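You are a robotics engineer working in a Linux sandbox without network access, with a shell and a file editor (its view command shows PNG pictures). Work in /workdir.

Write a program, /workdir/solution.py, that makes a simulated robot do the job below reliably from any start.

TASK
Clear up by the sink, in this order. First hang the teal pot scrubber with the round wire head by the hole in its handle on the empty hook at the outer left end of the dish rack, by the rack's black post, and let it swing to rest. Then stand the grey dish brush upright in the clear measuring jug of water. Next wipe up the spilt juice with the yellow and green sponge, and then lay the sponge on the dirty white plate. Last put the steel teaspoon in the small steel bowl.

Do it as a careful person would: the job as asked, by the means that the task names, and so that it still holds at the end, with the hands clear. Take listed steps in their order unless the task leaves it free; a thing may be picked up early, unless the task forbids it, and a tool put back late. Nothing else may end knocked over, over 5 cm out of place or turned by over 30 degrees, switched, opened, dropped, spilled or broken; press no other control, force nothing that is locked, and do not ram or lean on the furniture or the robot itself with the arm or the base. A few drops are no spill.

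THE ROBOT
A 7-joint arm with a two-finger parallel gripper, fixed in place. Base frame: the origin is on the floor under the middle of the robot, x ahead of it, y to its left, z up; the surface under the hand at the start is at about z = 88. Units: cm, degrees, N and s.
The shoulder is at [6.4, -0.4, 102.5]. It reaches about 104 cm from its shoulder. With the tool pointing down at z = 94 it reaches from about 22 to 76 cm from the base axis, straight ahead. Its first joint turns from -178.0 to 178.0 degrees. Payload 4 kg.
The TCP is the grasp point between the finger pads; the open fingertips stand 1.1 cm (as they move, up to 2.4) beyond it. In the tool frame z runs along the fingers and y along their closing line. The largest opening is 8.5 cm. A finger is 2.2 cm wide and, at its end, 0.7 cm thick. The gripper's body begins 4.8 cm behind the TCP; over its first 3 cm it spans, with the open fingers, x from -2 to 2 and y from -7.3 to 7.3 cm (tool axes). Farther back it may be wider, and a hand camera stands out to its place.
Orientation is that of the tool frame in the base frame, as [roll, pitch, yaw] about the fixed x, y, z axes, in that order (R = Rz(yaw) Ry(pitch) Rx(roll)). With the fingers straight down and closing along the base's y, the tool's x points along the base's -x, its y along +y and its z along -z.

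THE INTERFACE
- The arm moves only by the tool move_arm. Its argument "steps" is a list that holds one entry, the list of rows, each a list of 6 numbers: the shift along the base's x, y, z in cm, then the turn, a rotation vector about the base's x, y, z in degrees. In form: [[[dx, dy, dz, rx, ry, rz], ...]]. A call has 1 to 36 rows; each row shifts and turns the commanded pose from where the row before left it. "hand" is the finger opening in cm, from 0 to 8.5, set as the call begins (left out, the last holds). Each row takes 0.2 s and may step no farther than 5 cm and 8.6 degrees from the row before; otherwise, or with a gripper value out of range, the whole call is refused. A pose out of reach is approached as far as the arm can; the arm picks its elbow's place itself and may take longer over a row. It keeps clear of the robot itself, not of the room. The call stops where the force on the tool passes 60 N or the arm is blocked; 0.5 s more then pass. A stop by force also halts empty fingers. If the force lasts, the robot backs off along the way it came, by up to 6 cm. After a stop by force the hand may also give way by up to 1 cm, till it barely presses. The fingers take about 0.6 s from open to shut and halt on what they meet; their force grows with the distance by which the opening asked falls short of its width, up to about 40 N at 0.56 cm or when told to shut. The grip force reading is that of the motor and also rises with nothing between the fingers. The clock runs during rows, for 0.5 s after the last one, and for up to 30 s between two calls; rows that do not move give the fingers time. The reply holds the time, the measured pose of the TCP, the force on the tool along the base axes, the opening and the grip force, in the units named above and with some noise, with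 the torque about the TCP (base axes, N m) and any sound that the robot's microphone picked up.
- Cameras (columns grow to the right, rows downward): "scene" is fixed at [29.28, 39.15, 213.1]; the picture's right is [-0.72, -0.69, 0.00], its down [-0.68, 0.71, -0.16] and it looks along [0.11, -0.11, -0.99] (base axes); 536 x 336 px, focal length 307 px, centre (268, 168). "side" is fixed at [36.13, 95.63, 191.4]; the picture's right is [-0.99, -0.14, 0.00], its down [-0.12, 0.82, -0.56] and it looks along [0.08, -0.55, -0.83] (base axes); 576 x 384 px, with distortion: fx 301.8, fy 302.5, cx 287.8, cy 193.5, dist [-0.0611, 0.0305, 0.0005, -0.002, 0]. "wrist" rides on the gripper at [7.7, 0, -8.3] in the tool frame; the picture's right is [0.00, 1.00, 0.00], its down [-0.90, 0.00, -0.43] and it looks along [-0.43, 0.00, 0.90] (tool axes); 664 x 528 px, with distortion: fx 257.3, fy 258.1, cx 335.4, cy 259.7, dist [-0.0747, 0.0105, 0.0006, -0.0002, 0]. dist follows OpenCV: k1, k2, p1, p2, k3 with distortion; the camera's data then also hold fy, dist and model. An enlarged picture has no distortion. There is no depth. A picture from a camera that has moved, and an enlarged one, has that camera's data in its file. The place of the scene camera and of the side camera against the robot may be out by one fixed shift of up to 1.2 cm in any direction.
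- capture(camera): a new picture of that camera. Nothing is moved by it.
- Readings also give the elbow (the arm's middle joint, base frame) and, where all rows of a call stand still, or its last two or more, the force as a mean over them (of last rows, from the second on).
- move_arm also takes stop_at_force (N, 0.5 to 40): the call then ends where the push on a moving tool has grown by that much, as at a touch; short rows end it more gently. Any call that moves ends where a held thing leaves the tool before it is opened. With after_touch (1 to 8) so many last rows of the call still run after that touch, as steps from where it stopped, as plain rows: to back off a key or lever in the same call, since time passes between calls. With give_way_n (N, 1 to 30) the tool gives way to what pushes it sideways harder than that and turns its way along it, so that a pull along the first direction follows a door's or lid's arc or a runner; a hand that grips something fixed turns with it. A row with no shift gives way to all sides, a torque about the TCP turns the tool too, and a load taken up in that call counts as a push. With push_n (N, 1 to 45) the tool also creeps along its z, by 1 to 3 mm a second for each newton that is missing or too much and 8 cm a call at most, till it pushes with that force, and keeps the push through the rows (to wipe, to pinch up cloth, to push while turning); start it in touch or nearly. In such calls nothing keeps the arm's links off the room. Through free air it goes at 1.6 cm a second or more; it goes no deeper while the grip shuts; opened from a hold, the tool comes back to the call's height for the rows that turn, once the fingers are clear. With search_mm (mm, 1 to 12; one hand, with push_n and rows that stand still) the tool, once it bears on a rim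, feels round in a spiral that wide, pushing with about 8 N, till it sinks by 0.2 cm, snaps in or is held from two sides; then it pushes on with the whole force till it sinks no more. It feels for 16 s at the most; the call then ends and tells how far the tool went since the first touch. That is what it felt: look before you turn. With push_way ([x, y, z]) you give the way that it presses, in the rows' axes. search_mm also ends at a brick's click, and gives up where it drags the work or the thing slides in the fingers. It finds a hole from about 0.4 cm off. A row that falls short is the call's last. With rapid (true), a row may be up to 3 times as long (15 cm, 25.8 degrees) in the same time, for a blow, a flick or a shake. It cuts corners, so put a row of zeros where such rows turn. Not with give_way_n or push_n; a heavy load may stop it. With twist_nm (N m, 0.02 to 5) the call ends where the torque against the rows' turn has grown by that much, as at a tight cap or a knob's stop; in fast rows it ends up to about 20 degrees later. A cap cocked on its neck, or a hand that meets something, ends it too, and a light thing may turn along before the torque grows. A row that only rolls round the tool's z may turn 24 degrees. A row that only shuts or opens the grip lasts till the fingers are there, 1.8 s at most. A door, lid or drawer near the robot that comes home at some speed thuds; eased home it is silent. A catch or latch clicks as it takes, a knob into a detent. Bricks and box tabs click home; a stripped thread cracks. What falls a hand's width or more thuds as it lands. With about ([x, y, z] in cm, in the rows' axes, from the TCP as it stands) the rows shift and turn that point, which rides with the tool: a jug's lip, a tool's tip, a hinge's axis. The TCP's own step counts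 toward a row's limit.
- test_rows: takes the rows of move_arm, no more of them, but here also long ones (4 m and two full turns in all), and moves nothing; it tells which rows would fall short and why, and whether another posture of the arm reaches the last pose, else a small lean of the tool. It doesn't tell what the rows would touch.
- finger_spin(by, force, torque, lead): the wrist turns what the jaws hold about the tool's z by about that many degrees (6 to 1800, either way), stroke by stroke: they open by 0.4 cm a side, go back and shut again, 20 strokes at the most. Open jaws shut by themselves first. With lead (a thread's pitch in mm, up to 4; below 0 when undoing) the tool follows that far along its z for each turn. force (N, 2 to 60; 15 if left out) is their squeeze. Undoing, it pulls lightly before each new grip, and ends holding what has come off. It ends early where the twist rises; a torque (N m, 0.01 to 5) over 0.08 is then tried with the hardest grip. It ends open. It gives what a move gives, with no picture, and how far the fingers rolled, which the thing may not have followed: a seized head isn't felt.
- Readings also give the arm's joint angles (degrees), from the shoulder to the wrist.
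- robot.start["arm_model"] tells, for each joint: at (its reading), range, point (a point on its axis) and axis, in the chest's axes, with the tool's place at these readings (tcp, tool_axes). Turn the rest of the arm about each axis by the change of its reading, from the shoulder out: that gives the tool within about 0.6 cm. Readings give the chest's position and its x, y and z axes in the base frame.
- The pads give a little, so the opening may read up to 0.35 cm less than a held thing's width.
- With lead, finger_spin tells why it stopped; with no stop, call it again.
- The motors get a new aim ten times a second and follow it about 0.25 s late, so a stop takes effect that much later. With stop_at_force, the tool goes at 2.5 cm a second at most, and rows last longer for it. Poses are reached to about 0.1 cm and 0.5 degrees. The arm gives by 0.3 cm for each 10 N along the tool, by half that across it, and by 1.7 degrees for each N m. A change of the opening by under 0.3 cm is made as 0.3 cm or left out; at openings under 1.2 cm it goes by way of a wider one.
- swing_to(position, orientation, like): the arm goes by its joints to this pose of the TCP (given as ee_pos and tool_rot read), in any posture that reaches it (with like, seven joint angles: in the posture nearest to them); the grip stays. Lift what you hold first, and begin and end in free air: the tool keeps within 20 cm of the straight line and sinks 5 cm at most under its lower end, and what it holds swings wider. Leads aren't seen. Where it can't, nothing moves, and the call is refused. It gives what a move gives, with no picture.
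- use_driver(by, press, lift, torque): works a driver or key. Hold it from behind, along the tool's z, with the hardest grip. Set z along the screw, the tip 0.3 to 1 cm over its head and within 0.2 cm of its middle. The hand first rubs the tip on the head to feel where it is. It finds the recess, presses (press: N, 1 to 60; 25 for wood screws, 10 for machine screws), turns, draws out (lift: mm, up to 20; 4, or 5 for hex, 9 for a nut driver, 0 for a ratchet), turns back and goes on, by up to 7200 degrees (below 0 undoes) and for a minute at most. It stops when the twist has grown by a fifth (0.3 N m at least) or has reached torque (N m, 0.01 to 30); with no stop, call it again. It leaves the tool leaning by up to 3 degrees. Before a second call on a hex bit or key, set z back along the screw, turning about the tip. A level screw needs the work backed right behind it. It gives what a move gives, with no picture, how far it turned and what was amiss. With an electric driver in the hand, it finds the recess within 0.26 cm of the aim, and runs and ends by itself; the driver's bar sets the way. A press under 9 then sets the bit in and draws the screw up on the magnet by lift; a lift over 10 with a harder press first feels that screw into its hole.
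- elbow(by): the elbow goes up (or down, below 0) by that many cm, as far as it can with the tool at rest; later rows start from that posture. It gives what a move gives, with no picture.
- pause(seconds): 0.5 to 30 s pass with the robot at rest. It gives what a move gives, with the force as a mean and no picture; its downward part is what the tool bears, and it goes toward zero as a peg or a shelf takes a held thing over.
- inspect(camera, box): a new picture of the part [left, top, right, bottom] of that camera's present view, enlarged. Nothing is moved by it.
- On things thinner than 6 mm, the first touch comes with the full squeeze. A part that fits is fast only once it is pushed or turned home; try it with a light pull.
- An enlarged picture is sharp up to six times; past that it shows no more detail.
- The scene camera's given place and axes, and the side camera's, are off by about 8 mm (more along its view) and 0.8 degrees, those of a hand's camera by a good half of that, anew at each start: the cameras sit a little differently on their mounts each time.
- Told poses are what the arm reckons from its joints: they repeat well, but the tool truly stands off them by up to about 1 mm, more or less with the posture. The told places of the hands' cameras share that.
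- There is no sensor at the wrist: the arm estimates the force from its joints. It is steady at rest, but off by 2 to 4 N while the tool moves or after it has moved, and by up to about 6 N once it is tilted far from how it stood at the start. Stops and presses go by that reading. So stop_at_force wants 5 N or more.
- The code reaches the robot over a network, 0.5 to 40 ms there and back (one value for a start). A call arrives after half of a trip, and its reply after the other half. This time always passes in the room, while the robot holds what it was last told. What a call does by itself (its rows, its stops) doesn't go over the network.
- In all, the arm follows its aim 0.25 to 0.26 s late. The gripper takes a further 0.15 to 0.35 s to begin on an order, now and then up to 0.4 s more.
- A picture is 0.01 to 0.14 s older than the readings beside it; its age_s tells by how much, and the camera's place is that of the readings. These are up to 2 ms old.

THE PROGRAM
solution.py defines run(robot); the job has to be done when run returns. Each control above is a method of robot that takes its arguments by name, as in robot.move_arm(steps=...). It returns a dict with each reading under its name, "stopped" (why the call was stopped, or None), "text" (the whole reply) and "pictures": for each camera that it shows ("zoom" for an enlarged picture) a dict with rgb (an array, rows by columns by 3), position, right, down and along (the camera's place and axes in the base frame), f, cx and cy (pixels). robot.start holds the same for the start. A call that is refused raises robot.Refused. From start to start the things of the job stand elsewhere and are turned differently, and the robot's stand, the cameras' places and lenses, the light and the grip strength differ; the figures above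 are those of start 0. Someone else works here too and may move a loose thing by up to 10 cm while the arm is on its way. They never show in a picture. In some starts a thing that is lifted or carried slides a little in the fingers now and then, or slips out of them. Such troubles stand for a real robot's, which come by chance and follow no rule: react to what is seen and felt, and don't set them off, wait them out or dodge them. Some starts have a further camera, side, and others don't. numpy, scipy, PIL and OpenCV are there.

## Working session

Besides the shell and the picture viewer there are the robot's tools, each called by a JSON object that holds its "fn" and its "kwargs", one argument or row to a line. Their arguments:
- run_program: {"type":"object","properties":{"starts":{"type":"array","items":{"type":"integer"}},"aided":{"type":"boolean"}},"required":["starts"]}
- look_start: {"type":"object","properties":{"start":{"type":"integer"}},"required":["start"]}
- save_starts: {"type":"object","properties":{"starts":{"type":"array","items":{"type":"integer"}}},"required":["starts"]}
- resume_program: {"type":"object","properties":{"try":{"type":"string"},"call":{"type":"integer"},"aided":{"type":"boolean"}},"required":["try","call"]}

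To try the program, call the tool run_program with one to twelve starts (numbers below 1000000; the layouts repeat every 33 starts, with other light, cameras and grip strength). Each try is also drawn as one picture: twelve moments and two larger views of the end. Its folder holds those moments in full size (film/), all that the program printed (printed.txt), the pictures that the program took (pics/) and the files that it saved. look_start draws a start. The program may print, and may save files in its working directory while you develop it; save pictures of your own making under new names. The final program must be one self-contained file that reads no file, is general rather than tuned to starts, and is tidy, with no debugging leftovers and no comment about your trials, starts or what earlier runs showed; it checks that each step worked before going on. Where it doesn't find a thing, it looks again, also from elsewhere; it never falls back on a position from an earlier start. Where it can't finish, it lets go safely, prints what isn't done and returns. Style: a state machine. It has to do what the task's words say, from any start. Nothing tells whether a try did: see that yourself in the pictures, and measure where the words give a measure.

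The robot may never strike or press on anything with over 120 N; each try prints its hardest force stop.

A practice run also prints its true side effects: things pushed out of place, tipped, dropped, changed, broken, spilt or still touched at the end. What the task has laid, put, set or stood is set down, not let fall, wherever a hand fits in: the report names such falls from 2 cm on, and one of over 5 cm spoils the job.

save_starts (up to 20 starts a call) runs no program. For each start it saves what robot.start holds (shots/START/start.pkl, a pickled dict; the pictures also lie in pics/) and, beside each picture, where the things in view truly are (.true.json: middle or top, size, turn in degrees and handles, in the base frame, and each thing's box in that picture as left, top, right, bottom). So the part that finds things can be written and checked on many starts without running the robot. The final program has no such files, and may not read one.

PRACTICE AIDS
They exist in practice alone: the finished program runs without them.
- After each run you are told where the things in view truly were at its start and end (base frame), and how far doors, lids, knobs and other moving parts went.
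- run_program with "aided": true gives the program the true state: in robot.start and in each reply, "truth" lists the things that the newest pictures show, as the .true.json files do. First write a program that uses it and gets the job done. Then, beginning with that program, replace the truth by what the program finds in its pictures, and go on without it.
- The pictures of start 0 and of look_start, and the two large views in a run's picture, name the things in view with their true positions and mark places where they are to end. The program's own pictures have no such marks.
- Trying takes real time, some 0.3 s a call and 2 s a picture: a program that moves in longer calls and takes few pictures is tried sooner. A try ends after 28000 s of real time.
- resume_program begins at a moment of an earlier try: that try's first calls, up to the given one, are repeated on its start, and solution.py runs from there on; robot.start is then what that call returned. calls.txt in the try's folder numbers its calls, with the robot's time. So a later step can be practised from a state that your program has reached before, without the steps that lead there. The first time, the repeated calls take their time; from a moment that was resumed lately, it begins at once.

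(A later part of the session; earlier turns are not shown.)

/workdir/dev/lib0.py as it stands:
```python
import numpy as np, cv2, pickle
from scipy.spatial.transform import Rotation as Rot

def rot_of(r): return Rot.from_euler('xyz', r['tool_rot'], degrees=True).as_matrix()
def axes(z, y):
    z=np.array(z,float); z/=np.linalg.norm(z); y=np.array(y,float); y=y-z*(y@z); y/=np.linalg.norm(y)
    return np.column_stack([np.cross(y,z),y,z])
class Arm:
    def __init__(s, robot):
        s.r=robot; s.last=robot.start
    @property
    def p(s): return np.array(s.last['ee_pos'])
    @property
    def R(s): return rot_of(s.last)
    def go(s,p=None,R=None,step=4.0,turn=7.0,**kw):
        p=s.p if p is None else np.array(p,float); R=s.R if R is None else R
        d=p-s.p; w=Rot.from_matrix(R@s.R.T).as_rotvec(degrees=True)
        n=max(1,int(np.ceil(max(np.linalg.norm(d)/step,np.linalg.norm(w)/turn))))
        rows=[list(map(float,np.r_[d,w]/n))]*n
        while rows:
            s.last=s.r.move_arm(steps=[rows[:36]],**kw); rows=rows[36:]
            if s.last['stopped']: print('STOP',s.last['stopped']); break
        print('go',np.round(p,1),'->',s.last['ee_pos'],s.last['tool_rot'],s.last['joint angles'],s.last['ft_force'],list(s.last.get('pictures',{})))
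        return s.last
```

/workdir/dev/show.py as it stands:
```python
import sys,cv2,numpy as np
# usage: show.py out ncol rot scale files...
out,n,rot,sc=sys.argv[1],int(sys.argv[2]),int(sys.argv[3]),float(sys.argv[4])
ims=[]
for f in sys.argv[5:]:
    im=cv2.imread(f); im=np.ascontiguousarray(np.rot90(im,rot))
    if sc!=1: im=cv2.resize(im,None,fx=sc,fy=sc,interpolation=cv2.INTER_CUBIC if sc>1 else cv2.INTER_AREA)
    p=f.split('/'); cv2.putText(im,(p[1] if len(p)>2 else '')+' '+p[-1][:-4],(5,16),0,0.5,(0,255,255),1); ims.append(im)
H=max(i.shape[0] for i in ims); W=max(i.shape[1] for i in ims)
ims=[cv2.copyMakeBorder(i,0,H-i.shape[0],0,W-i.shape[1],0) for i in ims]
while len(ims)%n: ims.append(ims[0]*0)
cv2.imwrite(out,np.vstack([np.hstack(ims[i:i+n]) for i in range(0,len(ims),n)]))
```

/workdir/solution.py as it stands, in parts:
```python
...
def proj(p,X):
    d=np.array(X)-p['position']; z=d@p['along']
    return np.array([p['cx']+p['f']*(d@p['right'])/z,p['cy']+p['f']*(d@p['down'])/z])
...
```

```bash
cd /workdir; P=runs/004_start0/pics; ls $P/*.png | tr '\n' ' '; python3 dev/show.py view/a.png 3 2 1 $(ls $P/*zoom.png | head -4) $(ls $P/*wrist.png | sed -n 4,5p);  python3 dev/show.py view/b.png 3 2 1 $(ls $P/*zoom.png | tail -3) $(ls $P/*wrist.png | tail -3)
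```

```text
runs/004_start0/pics/000_scene.png runs/004_start0/pics/000_side.png runs/004_start0/pics/000_wrist.png runs/004_start0/pics/002_wrist.png runs/004_start0/pics/003_zoom.png runs/004_start0/pics/005_wrist.png runs/004_start0/pics/006_zoom.png runs/004_start0/pics/010_wrist.png runs/004_start0/pics/011_zoom.png runs/004_start0/pics/014_wrist.png runs/004_start0/pics/015_zoom.png runs/004_start0/pics/020_wrist.png runs/004_start0/pics/021_zoom.png runs/004_start0/pics/024_wrist.png runs/004_start0/pics/025_zoom.png runs/004_start0/pics/027_wrist.png runs/004_start0/pics/028_zoom.png runs/004_start0/pics/029_side.png 
```

View /workdir/view/a.png

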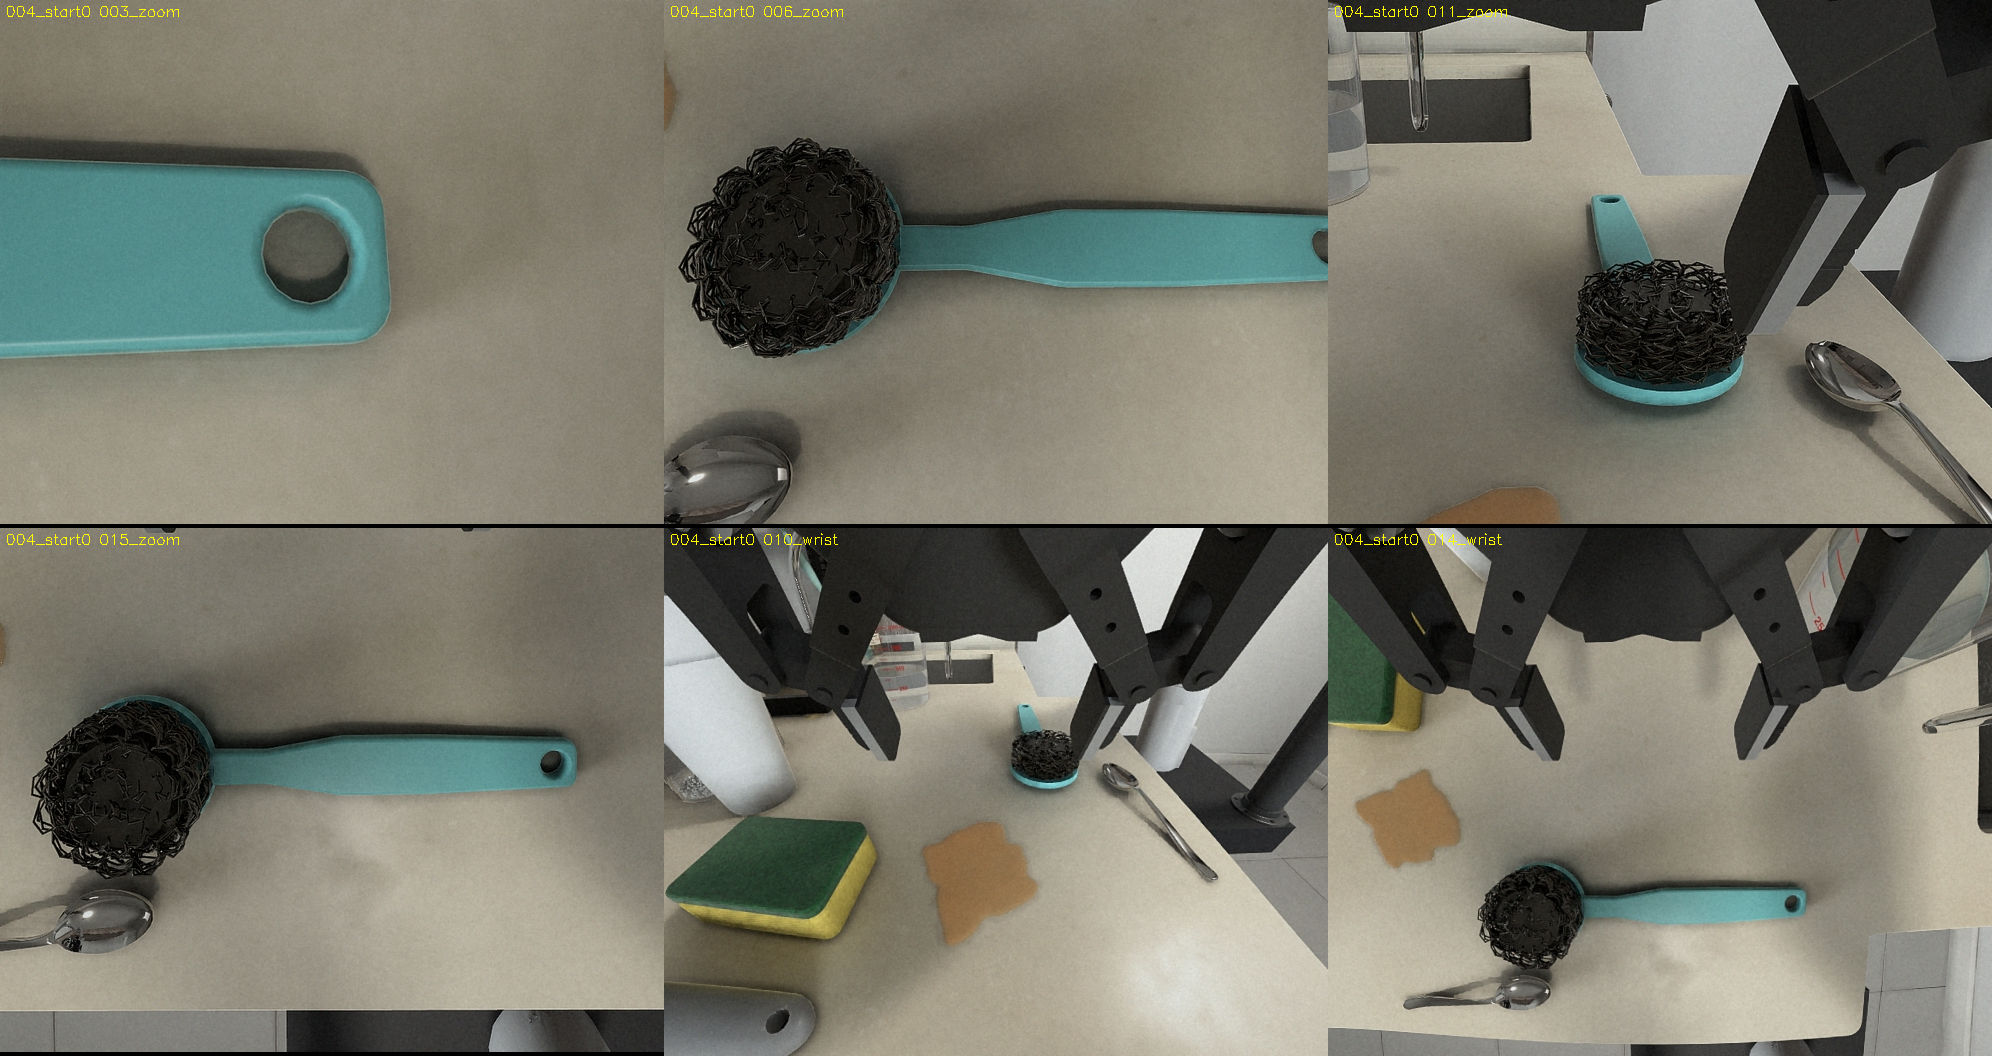

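View /workdir/view/b.png

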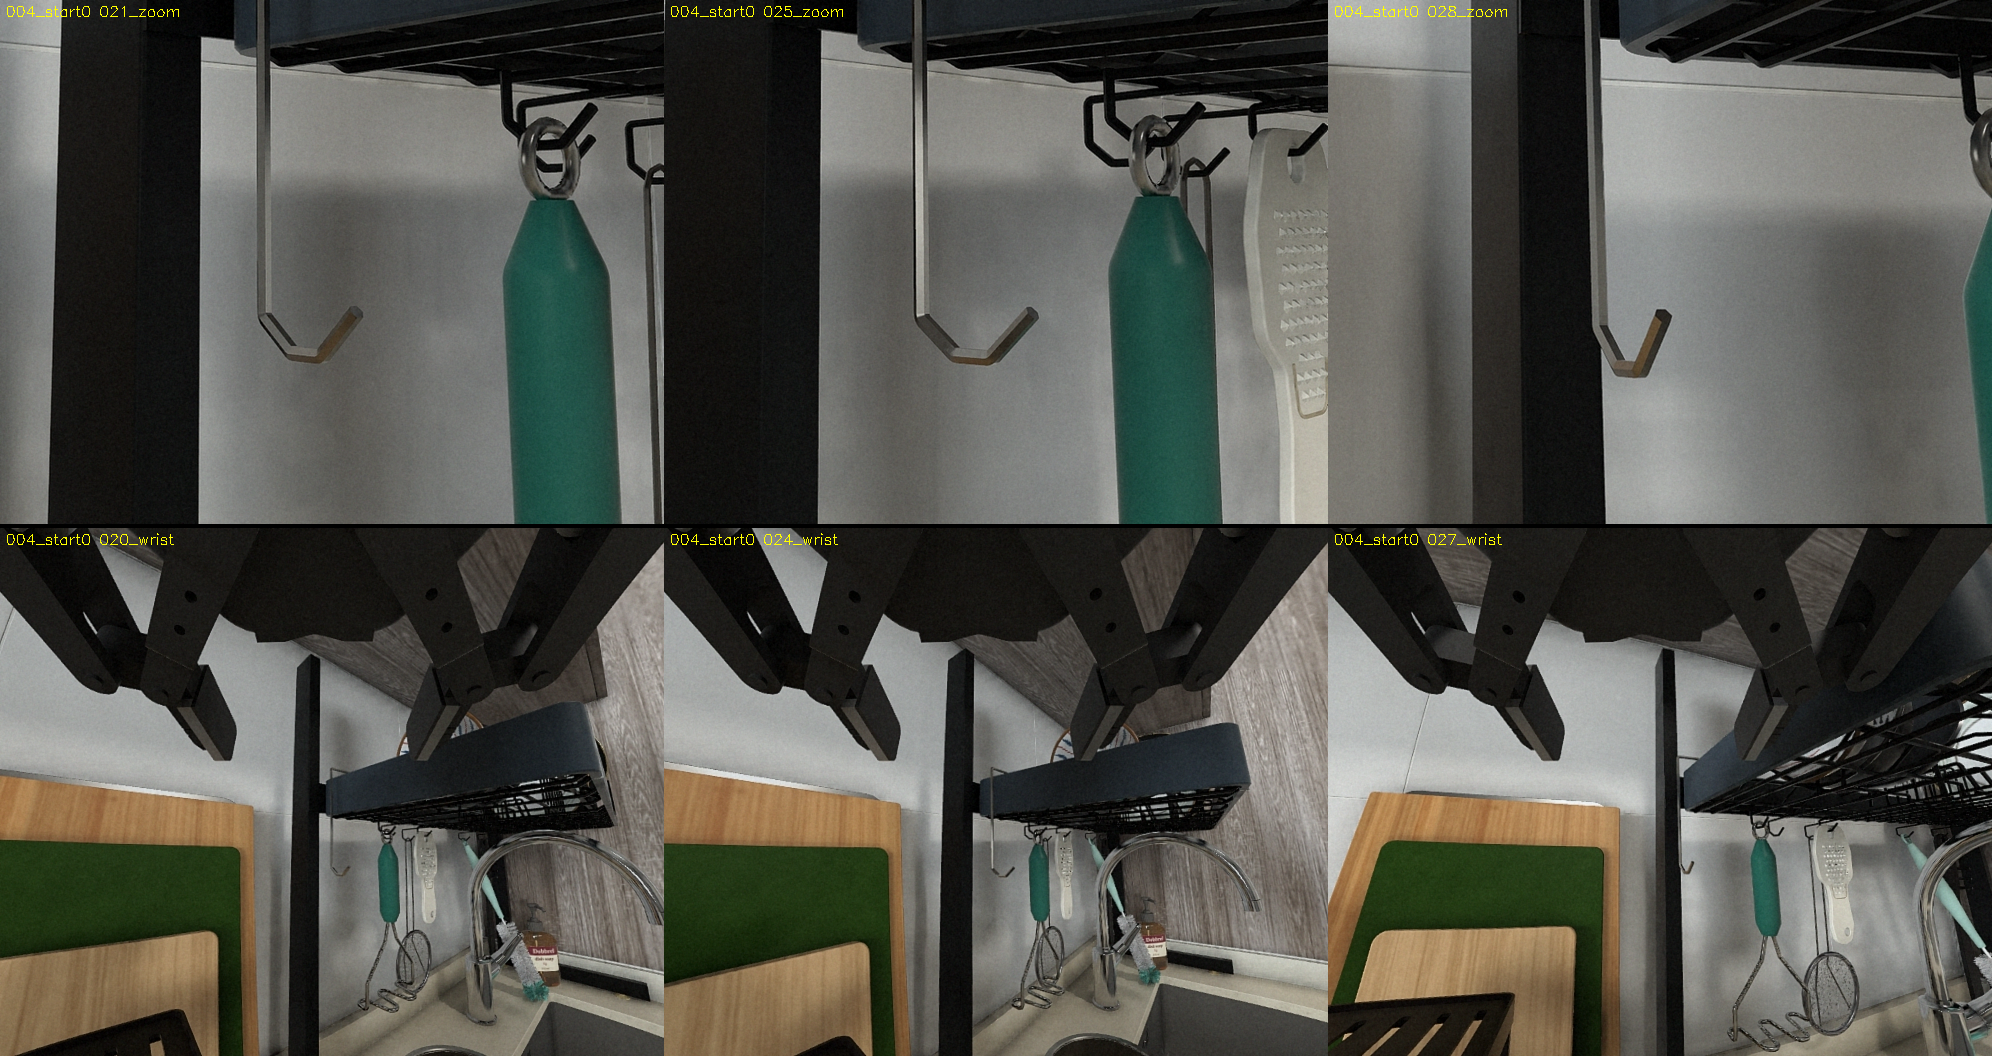

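```bash
cd /workdir; cat > dev/geo.py <<'E'
import json,cv2,numpy as np
def load(f):
    f=f.replace('.png','')
    c=json.load(open(f+'.json')); c={k:(np.array(v) if isinstance(v,list) else v) for k,v in c.items()}
    c['rgb']=cv2.imread(f+'.png')[...,::-1].copy(); return c
def ray(c,u,v,flip=False):
    if flip: h,w=c['rgb'].shape[:2]; u,v=w-1-u,h-1-v
    K=np.array([[c['f'],0,c['cx']],[0,c.get('fy',c['f']),c['cy']],[0,0,1]])
    x,y=cv2.undistortPoints(np.array([[[u,v]]],float),K,np.array(c.get('dist',[0,0,0,0,0]),float))[0,0]
    d=x*c['right']+y*c['down']+c['along']; return c['position'],d/np.linalg.norm(d)
def tri(rays):
    A=np.zeros((3,3));b=np.zeros(3)
    for o,d in rays: M=np.eye(3)-np.outer(d,d); A+=M; b+=M@o
    X=np.linalg.solve(A,b); return np.round(X,2),np.round([np.linalg.norm(np.cross(X-o,d)) for o,d in rays],2)
def plane(r,k,val): o,d=r; return np.round(o+d*(val-o[k])/d[k],2)
def proj(c,X):
    d=np.asarray(X,float)-c['position']; z=d@c['along']; x=d@c['right']/z; y=d@c['down']/z
    if 'dist' in c:
        k1,k2,p1,p2,k3=c['dist']; r2=x*x+y*y; g=1+k1*r2+k2*r2*r2
        x,y=x*g+2*p1*x*y+p2*(r2+2*x*x),y*g+p1*(r2+2*y*y)+2*p2*x*y
    return np.stack([c['cx']+c['f']*x,c['cy']+c.get('fy',c['f'])*y],-1)
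E
cat > /tmp/t.py <<'E'
import sys; sys.path.insert(0,'dev')
from geo import *
P='runs/004_start0/pics/'
a,b,c=[load(P+n) for n in('021_zoom','025_zoom','028_zoom')]
print(a['rgb'].shape,a['f'],a['position'],b['position'],c['position'])
for n,pa,pb,pc in [('tip',(356,313),(1032-664,313),(1663-1328,316)),('b2',(322,355),(992-664,356),(1641-1328,369)),('b1',(292,353),(953-664,355),(1621-1328,368)),('knee',(265,316),(922-664,317),(1600-1328,326))]:
    rs=[ray(a,*pa,1),ray(b,*pb,1),ray(c,*pc,1)]
    print(n,tri(rs),[plane(r,1,8) for r in rs])
print('shank top',plane(ray(a,263,0,1),1,8))
A,B,C=[load(P+n) for n in('020_wrist','024_wrist','027_wrist')]
P3='runs/003_start0/pics/'
W3,W5,W7,W11=[load(P3+n) for n in('003_wrist','005_wrist','007_wrist','011_wrist')]
o=528
print('post top',tri([ray(A,309,655-o,1),ray(C,1665-1328,650-o,1),ray(W11,997-664,668-o,1),ray(W7,1659-1328,168,1)]))
print('rack front-left top',tri([ray(A,578,703-o,1),ray(W7,1786-1328,220,1),ray(W5,1111-664,227,1),ray(W11,1058-664,692-o,1)]))
print('rack front-left bottom',tri([ray(A,600,770-o,1),ray(W7,1790-1328,259,1),ray(W5,1111-664,264,1),ray(W11,1058-664,755-o,1)]))
print('rack back-left bottom',tri([ray(A,328,813-o,1),ray(C,1684-1328,808-o,1),ray(W11,1004-664,793-o,1),ray(W7,1672-1328,278,1)]))
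print('foot end',plane(ray(W3,391,368,1),2,88),plane(ray(W5,1030-664,521,1),2,88),tri([ray(W3,391,357,1),ray(W5,1029-664,502,1)]))
print('knife block top FL',tri([ray(W3,265,257,1),ray(W5,848-664,340,1),ray(W11,781-664,908-o,1),ray(W7,1492-1328,398,1)]))
print('knife block top FR',tri([ray(W3,325,256,1),ray(W5,936-664,342,1),ray(W11,873-664,909-o,1),ray(W7,1612-1328,387,1)]))
print('knife block top BR',tri([ray(W3,325,244,1),ray(W5,932-664,327,1),ray(W11,903-664,891-o,1),ray(W7,1598-1328,372,1)]))
print('board TR',tri([ray(W3,361,165,1),ray(W5,985-664,238,1),ray(W11,971-664,790-o,1),ray(W7,1627-1328,271,1)]))
print('salt spoon top',tri([ray(W3,323,301,1),ray(W5,931-664,408,1),ray(W11,837-664,1007-o,1)]))
print('cabinet corner',tri([ray(A,607,695-o,1),ray(W7,1946-1328,152,1)]))
print('tap end',tri([ray(W5,1290-664,385,1),ray(W7,1934-1328,354,1)]), 'tap base',plane(ray(W11,1240-664,1025-o,1),2,88))
z3,z6,z15,z11=[load(P+n) for n in('003_zoom','006_zoom','015_zoom','011_zoom')]
print('hole',tri([ray(z3,306,254,1),ray(z15,552,763-o,1),ray(z11,1609-1328,200,1)]))
for n,p in dict(l=(262,254),r=(349,254),t=(306,207),b=(306,303),end=(390,254),et=(306,168),eb=(306,344)).items(): print(n,plane(ray(z3,*p,1),2,88.7))
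for p in [(900,226),(900,270),(970,225),(970,270),(1060,209),(1060,288),(1320,214),(1320,280)]: print(plane(ray(z6,p[0]-664,p[1],1),2,88.7))
print(tri([ray(z6,1060-664,211,1),ray(z15,340,737-o,1)]),tri([ray(z6,1060-664,284,1),ray(z15,340,795-o,1)]))
E
python3 /tmp/t.py
```

```text
(524, 664, 3) 1319.9 [ 68.35  24.03 118.39] [ 71.79  26.76 118.66] [ 66.97  16.64 116.93]
tip (array([ 84.93,   8.33, 117.08]), array([0.04, 0.02, 0.02])) [array([ 85.22,   8.  , 117.07]), array([ 85.18,   8.  , 117.06]), array([ 85.67,   8.  , 117.07])]
b2 (array([ 85.78,   8.32, 116.35]), array([0.04, 0.02, 0.04])) [array([ 86.09,   8.  , 116.33]), array([ 86.04,   8.  , 116.32]), array([ 86.55,   8.  , 116.29])]
b1 (array([ 86.64,   8.27, 116.32]), array([0.05, 0.03, 0.03])) [array([ 86.89,   8.  , 116.31]), array([ 86.9 ,   8.  , 116.28]), array([ 87.33,   8.  , 116.28])]
knee (array([ 87.28,   8.35, 116.93]), array([0.04, 0.02, 0.01])) [array([ 87.64,   8.  , 116.91]), array([ 87.6 ,   8.  , 116.89]), array([ 88.17,   8.  , 116.93])]
shank top [ 87.68   8.   122.8 ]
post top (array([ 93.06,   7.27, 144.36]), array([0.08, 0.09, 0.08, 0.15]))
rack front-left top (array([ 68.89,   3.51, 126.73]), array([0.38, 0.08, 0.37, 0.22]))
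rack front-left bottom (array([ 68.67,   3.43, 122.33]), array([0.39, 0.29, 0.29, 0.18]))
rack back-left bottom (array([ 90.21,   6.34, 122.21]), array([0.23, 0.25, 0.11, 0.33]))
foot end [69.7   7.09 88.  ] [69.93  6.85 88.  ] (array([70.42,  7.23, 90.46]), array([0.06, 0.06]))
knife block top FL (array([ 80.55,  32.42, 107.77]), array([0.18, 0.26, 0.16, 0.4 ]))
knife block top FR (array([ 79.23,  20.57, 108.43]), array([0.13, 0.09, 0.08, 0.21]))
knife block top BR (array([ 86.96,  20.51, 108.07]), array([0.27, 0.76, 0.57, 0.4 ]))
board TR (array([ 97.52,  12.04, 123.69]), array([0.42, 0.5 , 0.23, 0.01]))
salt spoon top (array([ 73.05,  20.76, 102.43]), array([0.15, 0.18, 0.04]))
cabinet corner (array([ 64.98, -57.59, 152.89]), array([0.01, 0.01]))
tap end (array([ 65.78, -29.02, 108.48]), array([0.05, 0.05])) tap base [ 88.63 -28.24  88.  ]
hole (array([36.64,  7.7 , 88.24]), array([0.18, 0.25, 0.37]))
l [36.43  8.24 88.7 ]
r [36.43  7.11 88.7 ]
t [37.02  7.64 88.7 ]
b [35.83  7.7  88.7 ]
end [36.43  6.58 88.7 ]
et [37.52  7.61 88.7 ]
eb [35.35  7.73 88.7 ]
[37.16 23.38 88.7 ]
[35.68 23.26 88.7 ]
[37.19 20.85 88.7 ]
[35.68 20.82 88.7 ]
[37.76 17.57 88.7 ]
[35.1  17.72 88.7 ]
[37.57  8.11 88.7 ]
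[35.35  8.71 88.7 ]
(array([37.72, 17.56, 88.49]), array([0.01, 0.01])) (array([35.21, 17.65, 88.74]), array([0.07, 0.07]))
```

```bash
cd /workdir; cat >> dev/lib0.py <<'E'
def proj(p,X):
    d=np.array(X)-p['position']; z=d@p['along']
    return np.array([p['cx']+p['f']*(d@p['right'])/z,p['cy']+p['f']*(d@p['down'])/z])
def zoom(robot,X,h,cam='wrist',p=None):
    p=p or robot.capture(camera=cam)['pictures'][cam]; u,v=proj(p,X); H,W=p['rgb'].shape[:2]
    return robot.inspect(camera=cam,box=[int(max(0,u-h*W/H)),int(max(0,v-h)),int(min(W,u+h*W/H)),int(min(H,v+h))])
E
cat dev/lib0.py > solution.py; cat >> solution.py <<'E'
def run(robot):
    a=Arm(robot); S=robot.start['pictures']
    D=axes([0,0,-1],[0,1,0])
    a.go([42,35,115],D)
    a.go([45,40,130],axes([0,0,-1],[1,0,0]))
    zoom(robot,[45,40,142],75,'side',S['side'])
    print(robot.swing_to(position=[60,20,130],orientation=[0,90,0],like=[-20,30,0,90,0,-40,0])['text']) if 0 else None
    a.go([45,40,125],axes([0,0,-1],[0,-1,0]))
    a.go([70,35,125],axes([1,0,-0.1],[0,-1,0]))
    zoom(robot,[55,35,128],60,'side',S['side']); zoom(robot,[55,35,128],70,'scene',S['scene'])
    a.go([50,35,115],axes([0,0,-1],[0,-1,0]))
    a.go([55,47,105],axes([0,0,-1],[0,-1,0])); zoom(robot,[62,47,89],160)
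    a.go([55,56,100],axes([0,-0.4,-1],[1,0,0])); zoom(robot,[62,47,89],200)
    a.go([52,40,118],axes([0,0,-1],[0,-1,0]))
    a.go([50,2,115],axes([0,0,-1],[0,-1,0])); zoom(robot,[57,2,95],130)
    a.go([50,20,113],axes([0.2,-0.3,-1],[1,0,0])); zoom(robot,[57,2,95],130)
    a.go([35,33,105],axes([0,0,-1],[1,0,0])); zoom(robot,[28.4,33,88],110)
E
```

```text
(no output)
```

{"fn": "run_program", "kwargs": {
  "starts": [0]
}}

```text
start 0: the program ran to its end; ended at 23 s after 24 calls; force stops 0; side effects: sponge was laid on the spill, not wiped over it; picture: runs/005_start0/film.png
truly, at the start (base frame, cm): pot scrubber middle [36.5, 17.9, 89.4], turned 0.0 degrees; can opener hook top [86.0, 8.0, 116.7], turned -90.0 degrees; dish brush middle [62.5, 47.2, 90.0], turned 1.0 degrees; sponge middle [55.0, 39.5, 89.6]; lunch plate middle [35.2, 64.2, 89.0], turned -67.0 degrees; teaspoon middle [28.4, 32.8, 88.7], turned -78.0 degrees; steel bowl middle [81.5, -5.0, 90.7], turned -90.0 degrees; plastic beaker middle [64.5, 29.6, 97.7], turned -90.0 degrees
truly, at the end (base frame, cm): pot scrubber middle [36.5, 17.9, 89.4], turned 0.0 degrees; can opener hook top [86.0, 8.0, 116.7], turned -90.0 degrees; dish brush middle [62.5, 47.2, 90.0], turned 1.0 degrees; sponge middle [55.0, 39.5, 89.6]; lunch plate middle [35.2, 64.2, 89.0], turned -67.0 degrees; teaspoon middle [28.4, 32.8, 88.7], turned -78.0 degrees; steel bowl middle [81.5, -5.0, 90.7], turned -90.0 degrees; plastic beaker middle [64.5, 29.6, 97.7], turned -90.0 degrees; plastic beaker middle [64.5, 29.6, 94.3], turned -90.0 degrees; cutlery drawer middle [46.7, 30.0, 75.2], slid to 0.0 (shut 0.0, open 42.0); sugar jar lid middle [71.7, 27.7, 98.1], turned -90.0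 degrees; sugar jar middle [71.7, 27.7, 93.2], turned -90.0 degrees; salt spoon middle [72.1, 20.7, 97.6], turned -115.0 degrees; salt jar lid middle [72.1, 20.7, 98.3], turned -90.0 degrees; measuring jug middle [56.9, 1.7, 95.2], turned -157.0 degrees; salt jar middle [72.1, 20.7, 93.2], turned -90.0 degrees
truly, parts that move: cutlery drawer slides from 0 (shut) to 420 (open) mm: 0 at the start, 0 to 0 on the way, 0 at the end; spray bottle trigger turns from 0 (shut) to 20 (open) degrees: -0 at the start, -0 to -0 on the way, -0 at the end
go [ 42.  35. 115.] -> [42.07, 35.0, 114.97] [-179.9, -0.2, 179.9] [44.0, 27.7, 0.1, 51.0, -0.1, 101.6, 136.0] [0.7, 0.1, 1.2] []
go [ 45.  40. 130.] -> [43.19, 36.87, 121.01] [178.9, 0.3, 145.4] [46.2, 34.9, 5.9, 26.6, -3.8, 117.5, 102.2] [0.4, 0.5, -0.5] []
go [ 45.  40. 125.] -> [43.28, 36.98, 121.16] [178.7, 0.1, 134.8] [44.5, 35.3, -0.5, 25.6, 0.4, 117.7, 90.1] [1.9, 1.8, -0.3] []
go [ 70.  35. 125.] -> [69.9, 35.14, 124.98] [177.4, -84.4, 2.6] [88.8, 50.0, 86.1, 86.8, -10.5, 6.0, -39.3] [-5.7, -5.2, -0.8] []
go [ 50.  35. 115.] -> [49.98, 34.96, 115.01] [179.8, -0.1, 0.0] [51.7, 41.9, 49.2, 31.5, -33.3, 113.9, -25.9] [2.8, 2.4, 0.7] []
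go [ 55.  47. 105.] -> [53.07, 42.29, 108.83] [-179.9, 0.0, 0.0] [44.7, 56.4, 43.5, 7.5, -40.6, 117.9, -38.9] [0.9, 0.9, 0.0] []
go [ 55.  56. 100.] -> [53.05, 42.33, 108.74] [-179.8, -0.1, 0.0] [45.3, 56.0, 43.7, 9.1, -40.2, 117.1, -38.2] [1.5, 0.4, 0.6] []
go [ 52.  40. 118.] -> [53.01, 42.25, 109.04] [-179.8, -0.1, 0.0] [44.8, 56.1, 43.5, 8.0, -40.4, 117.8, -38.7] [0.7, 2.2, -0.3] []
go [ 50.   2. 115.] -> [49.95, 1.91, 114.97] [-179.8, 0.1, 0.1] [32.5, 20.9, 48.8, 67.4, -15.9, 98.3, 12.1] [0.9, 1.0, 1.2] []
go [ 50.  20. 113.] -> [50.02, 20.06, 113.0] [168.9, 16.9, 90.2] [54.7, 23.8, 29.9, 66.4, 8.3, 90.1, 64.8] [1.8, -1.3, 0.5] []
go [ 35.  33. 105.] -> [34.96, 33.01, 105.05] [180.0, 0.2, 90.0] [63.5, 18.5, 21.0, 84.1, -6.5, 78.7, 47.7] [1.7, 0.2, -0.3] []
```

```bash
cd /workdir; P=runs/005_start0/pics; ls $P/*.png | tr '\n' ' '; python3 dev/show.py view/a.png 3 0 1 $(ls $P/*zoom.png | head -3) $(ls $P/*zoom.png | tail -3)
```

```text
runs/005_start0/pics/000_scene.png runs/005_start0/pics/000_side.png runs/005_start0/pics/000_wrist.png runs/005_start0/pics/003_zoom.png runs/005_start0/pics/007_zoom.png runs/005_start0/pics/008_zoom.png runs/005_start0/pics/011_wrist.png runs/005_start0/pics/012_zoom.png runs/005_start0/pics/015_wrist.png runs/005_start0/pics/016_zoom.png runs/005_start0/pics/019_wrist.png runs/005_start0/pics/020_zoom.png runs/005_start0/pics/023_wrist.png runs/005_start0/pics/024_zoom.png runs/005_start0/pics/026_wrist.png runs/005_start0/pics/027_zoom.png 
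```

View /workdir/view/a.png

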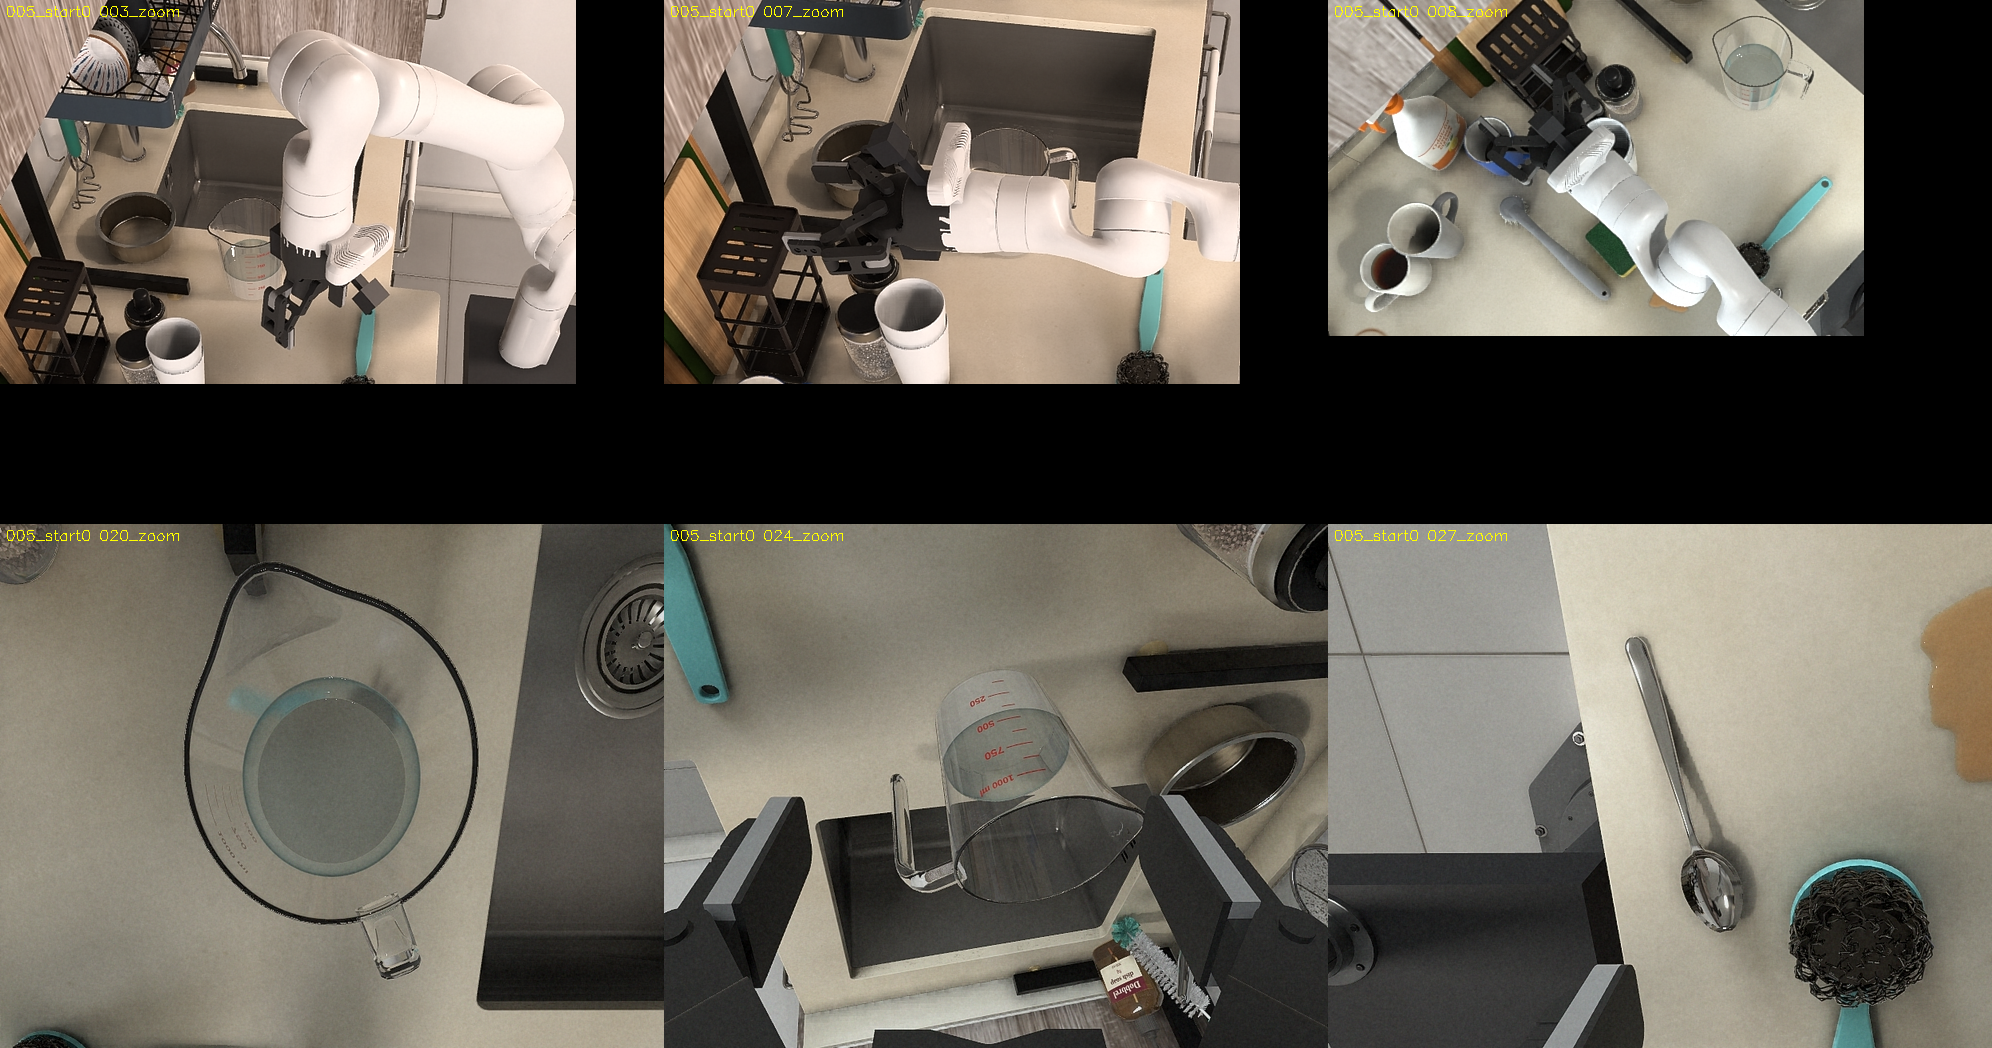

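```bash
cd /workdir; P=runs/005_start0/pics; python3 dev/show.py view/a.png 2 0 1 $P/012_zoom.png $P/015_wrist.png
```

```text
(no output)
```

View /workdir/view/a.png

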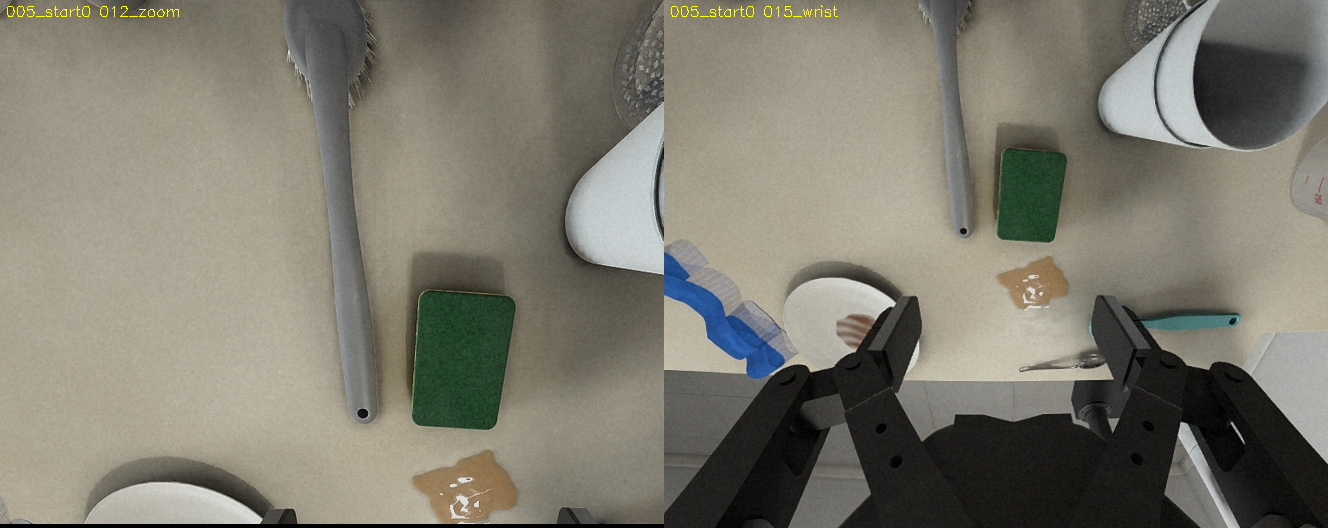

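```bash
cd /workdir; cat >> dev/lib0.py <<'E'
class Kin:
    def __init__(s,start):
        m=start['arm_model']; C=np.array(start['chest axes']).T; o=np.array(start['chest position'])
        s.q0=np.radians(m['at']); s.lim=np.radians(m['range'])
        s.pt=np.array(m['point'])@C.T+o; s.ax=np.array(m['axis'])@C.T; s.ax/=np.linalg.norm(s.ax,axis=1)[:,None]
        s.p0=np.array(start['ee_pos']); s.R0=rot_of(start)
    def fk(s,q):
        R=np.eye(3); t=np.zeros(3); P=[];A=[]
        for i in range(7):
            P.append(R@s.pt[i]+t); A.append(R@s.ax[i])
            Ri=cv2.Rodrigues(s.ax[i]*(q[i]-s.q0[i]))[0]
            t=t+R@(s.pt[i]-Ri@s.pt[i]); R=R@Ri
        return R@s.p0+t,R@s.R0,np.array(P),np.array(A)
    def ik(s,p,R,q,n=60):
        q=np.array(q,float)
        for _ in range(n):
            pp,RR,P,A=s.fk(q); e=np.r_[(p-pp)/30,cv2.Rodrigues(R@RR.T)[0].ravel()]
            if np.abs(e).max()<1e-4: return q
            J=np.vstack([np.cross(A,pp-P).T/30,A.T]); d=J.T@np.linalg.solve(J@J.T+1e-3*np.eye(6),e)
            q=np.clip(q+d/max(1,np.abs(d).max()/0.3),s.lim[:,0]+.05,s.lim[:,1]-.05)
        return None
def eul(R): return [float(v) for v in Rot.from_matrix(R).as_euler('xyz',degrees=True)]
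E
cat dev/lib0.py > solution.py; cat >> solution.py <<'E'
def run(robot):
    a=Arm(robot); k=Kin(robot.start)
    def sw(p,R,seed):
        q=k.ik(np.array(p,float),R,np.radians(seed)); print('plan',p,None if q is None else np.round(np.degrees(q),1))
        if q is None: return
        t=a.last['clock']
        try: a.last=robot.swing_to(position=[float(v) for v in p],orientation=eul(R),like=[float(v) for v in np.degrees(q)])
        except robot.Refused as e: print('refused',e); return
        pp,RR,P,_=k.fk(np.radians(a.last['joint angles']))
        print('  got',a.last['joint angles'],a.last['ee_pos'],'fk',np.round(pp,2),'dt',round(a.last['clock']-t,1),a.last['stopped'],a.last['elbow'],np.round(P[3],1))
    sw([40,15,110],axes([0,0,-1],[0,-1,0]),[20,20,0,90,0,70,0]); print(a.last['text'])
    sw([40,15,110],axes([0,0,-1],[1,0,0]),[20,20,0,90,0,70,70])
    sw([70,10,112],axes([1,0,-.35],[0,-1,0]),[10,20,0,110,0,-30,0])
    sw([70,10,112],axes([1,0,-.35],[0,-1,0]),[40,30,60,110,-60,-30,0])
    sw([60,60,112],axes([1,1,-1.35],[1,-1,0]),[45,40,0,60,0,50,0])
    sw([40,15,110],axes([0,0,-1],[0,-1,0]),[20,20,0,90,0,70,0])
    for p,R in [([50,15,112],axes([.5,0,-1],[0,-1,0])),([60,12,112],axes([1,0,-1],[0,-1,0])),([68,10,112],axes([1,0,-.6],[0,-1,0])),([72,10,112],axes([1,0,-.3],[0,-1,0])),([80,8,110],axes([1,0,-.3],[0,-1,0]))]:
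        q=k.ik(np.array(p,float),R,np.radians(a.last['joint angles'])); a.go(p,R); print('    mine',np.round(np.degrees(q),1))
    print(robot.test_rows(steps=[[[-30,0,0,0,0,0],[0,0,0,0,70,0],[0,60,20,0,0,0]]]))
E
```

```text
(no output)
```

{"fn": "run_program", "kwargs": {
  "starts": [0]
}}

```text
start 0: the program ran to its end; ended at 35 s after 12 calls; force stops 0; side effects: sponge was laid on the spill, not wiped over it; picture: runs/006_start0/film.png
truly, at the start (base frame, cm): pot scrubber middle [36.5, 17.9, 89.4], turned 0.0 degrees; can opener hook top [86.0, 8.0, 116.7], turned -90.0 degrees; dish brush middle [62.5, 47.2, 90.0], turned 1.0 degrees; sponge middle [55.0, 39.5, 89.6]; lunch plate middle [35.2, 64.2, 89.0], turned -67.0 degrees; teaspoon middle [28.4, 32.8, 88.7], turned -78.0 degrees; steel bowl middle [81.5, -5.0, 90.7], turned -90.0 degrees; plastic beaker middle [64.5, 29.6, 97.7], turned -90.0 degrees
truly, at the end (base frame, cm): pot scrubber middle [36.5, 17.9, 89.4], turned 0.0 degrees; can opener hook top [86.0, 8.0, 116.7], turned -90.0 degrees; dish brush middle [62.5, 47.2, 90.0], turned 1.0 degrees; sponge middle [55.0, 39.5, 89.6]; lunch plate middle [35.2, 64.2, 89.0], turned -67.0 degrees; teaspoon middle [28.4, 32.8, 88.7], turned -78.0 degrees; steel bowl middle [81.5, -5.0, 90.7], turned -90.0 degrees; potato masher middle [87.2, -0.6, 111.8], turned -90.0 degrees; salt spoon middle [72.1, 20.7, 97.6], turned -115.0 degrees; salt jar lid middle [72.1, 20.7, 98.3], turned -90.0 degrees; rice bowl middle [79.6, -1.9, 128.1], turned -66.0 degrees; patterned bowl middle [79.6, -5.9, 127.3], turned 94.0 degrees; slotted wire stand middle [84.0, 26.5, 98.1], turned -90.0 degrees; plastic chopping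 board middle [94.5, 24.6, 103.6], turned -90.0 degrees; salt jar middle [72.1, 20.7, 93.2], turned -90.0 degrees; small chopping board middle [93.0, 24.7, 99.6], turned -90.0 degrees
truly, parts that move: cutlery drawer slides from 0 (shut) to 420 (open) mm: 0 at the start, 0 to 0 on the way, 0 at the end; spray bottle trigger turns from 0 (shut) to 20 (open) degrees: -0 at the start, -0 to -0 on the way, -0 at the end; kettle switch turns from 0 (shut) to 14 (open) degrees: 0 at the start, 0 to 0 on the way, 0 at the end
8, -0.6, 84.4, -23.0]
elbow: [11.6, 2.11, 144.09]
chest position: [0.02, 0.01, 102.47]
chest axes: [[1.0, 0.0, 0.0], [0.0, 1.0, 0.0], [0.0, 0.0, 1.0]]
plan [40, 15, 110] [22.7  8.  -1.  87.8  0.1 84.1 66.3]
  got [21.9, 8.0, -2.1, 87.8, 0.5, 84.0, 65.9] [40.01, 14.98, 110.0] fk [ 40.07  14.99 110.03] dt 5.2 None [11.59, 1.72, 144.2] [ 11.6   1.7 144.1]
plan [70, 10, 112] [ 27.5  17.1  14.6 114.1 -30.1 -22.9  19.5]
  got [28.2, 17.1, 15.6, 114.0, -29.9, -22.4, 19.3] [69.99, 9.99, 111.99] fk [ 70.01   9.97 111.97] dt 6.1 None [17.31, 5.4, 142.7] [ 17.3   5.4 142.6]
plan [70, 10, 112] [ 46.1  19.3  39.  114.7 -12.4 -19.7  -2.6]
  got [44.5, 18.9, 36.8, 114.6, -14.5, -19.6, 0.2] [69.95, 9.98, 111.97] fk [ 69.98   9.97 111.98] dt 1.7 None [16.41, 9.31, 142.19] [ 16.5   9.3 142.2]
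plan [60, 60, 112] [50.1 39.7  2.3 53.   2.  41.1 -4.9]
  got [50.6, 39.8, 3.5, 52.8, 1.0, 41.3, -4.2] [59.96, 60.0, 112.04] fk [ 60.01  59.99 111.98] dt 3.8 None [23.48, 20.5, 134.79] [ 23.6  20.5 134.8]
plan [40, 15, 110] [ 25.6   7.9   2.4  88.   -0.3  84.1 -23.3]
  got [27.0, 7.9, 4.2, 88.0, -0.6, 84.1, -22.6] [39.97, 14.95, 110.0] fk [ 40.07  14.92 109.98] dt 2.8 None [11.4, 2.09, 144.19] [ 11.5   2.2 144.1]
go [ 50.  15. 112.] -> [50.04, 15.05, 112.0] [-180.0, -26.1, -0.3] [29.3, 3.9, 3.4, 94.6, 12.9, 58.5, -30.8] [-1.7, -0.9, -1.1] []
    mine [ 29.9   3.4   3.9  95.4  13.2  57.7 -30.8]
go [ 60.  12. 112.] -> [59.96, 12.1, 112.02] [-179.8, -45.1, 0.0] [26.7, 6.1, 7.1, 103.3, 26.8, 30.0, -38.3] [-2.8, -1.7, -1.5] []
    mine [ 27.1   6.1   7.6 103.3  26.8  30.2 -38.3]
go [ 68.  10. 112.] -> [68.04, 9.82, 111.99] [179.8, -59.1, 0.2] [41.2, 13.9, 31.9, 107.5, 61.1, 5.5, -72.3] [-0.8, -2.8, -1.9] []
    mine [ 42.1  13.9  32.8 107.5  59.    5.5 -70.5]
go [ 72.  10. 112.] -> [71.95, 10.11, 112.03] [179.7, -73.5, 0.1] [66.5, 39.7, 79.2, 113.8, 36.6, -30.3, -68.9] [-3.6, -4.7, -0.2] []
    mine [ 67.   42.6  83.  113.9  40.8 -33.3 -75.3]
go [ 80.   8. 110.] -> [80.05, 7.93, 109.89] [179.8, -73.4, 0.3] [51.4, 46.5, 70.5, 101.5, 38.9, -32.1, -74.9] [-3.5, -4.1, -1.4] []
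    mine [ 51.1  45.6  69.2 101.5  38.1 -31.2 -73.2]
{'stopped': None, 'text': 'would fall short: row 1, 3 (row 1: joint 4 at its end (1 is at the shoulder); short by 1.0 cm and 0.0 degrees; no clear posture reaches the last pose from here)', 'would fall short': 'row 1, 3 (row 1: joint 4 at its end (1 is at the shoulder); short by 1.0 cm and 0.0 degrees; no clear posture reaches the last pose from here)', 'pictures': {}}
```

```bash
cd /workdir; cat >> dev/lib0.py <<'E'
def Ry(a): return Rot.from_euler('y',a,degrees=True).as_matrix()
def Rz(a): return Rot.from_euler('z',a,degrees=True).as_matrix()
def swing(a,k,p,R,seed):
    q=k.ik(np.array(p,float),R,np.radians(seed)); print('plan',np.round(p,1),None if q is None else np.round(np.degrees(q),1))
    a.last=a.r.swing_to(position=[float(v) for v in p],orientation=eul(R),like=[float(v) for v in np.degrees(q)])
def hand(a,w,n=1):
    a.last=a.r.move_arm(steps=[[[0]*6]*n],hand=w); print('hand',w,a.last['grip_width'],a.last['finger_force'],a.last['ft_force'],a.last['clock'])
def tr(r,name):
    return [{k:v for k,v in t.items() if k not in('box','name','size')} for t in r.get('truth',[]) if t['name']==name]
E
cat dev/lib0.py > solution.py; cat >> solution.py <<'E'
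def run(robot):
    a=Arm(robot); k=Kin(robot.start)
    G=axes([0,0,-1],[-1,0,0]); print(G[:,0])
    swing(a,k,[36.5,16.6,100],G,[20,20,0,90,0,70,-110])
    robot.capture(camera='wrist')
    hand(a,4.5)
    robot.capture(camera='wrist')
    a.go([36.5,16.6,91.5]); zoom(robot,[36.5,7.6,88.7],60)
    a.go([36.5,16.6,89.5],step=0.1,stop_at_force=6)
    z=a.p[2]; hand(a,4.5,3)
    a.go([36.5,16.6,90.5],G)
    hand(a,0); zoom(robot,[36.5,7.6,88.7],60)
    a.go([36.5,16.6,110]); print(a.last['grip_width']); zoom(robot,a.p+a.R@[9,0,2],60)
    H=axes([1,0,-np.tan(np.radians(18))],[0,-1,0])
    hole=np.array([9,0,2.0])
    swing(a,k,np.array([70,8,120])-H@hole,H,[10,20,0,110,0,-30,0])
    zoom(robot,a.p+a.R@[9,0,2],90)
    a.go(np.array([80,8,113])-H@hole,H); zoom(robot,a.p+a.R@[11,0,2],90)
    a.go(np.array([80,11,116])-H@hole,H); zoom(robot,a.p+a.R@[9,0,2],90)
    a.go(np.array([80,5,116])-H@hole,H); zoom(robot,a.p+a.R@[9,0,2],90)
    a.go(np.array([83,8,117.8])-H@hole,H); r=zoom(robot,a.p+a.R@[9,0,2],50); print(tr(r,'pot scrubber'))
    zoom(robot,[75,8,112],50,'side',robot.start['pictures']['side'])
E
```

```text
(no output)
```

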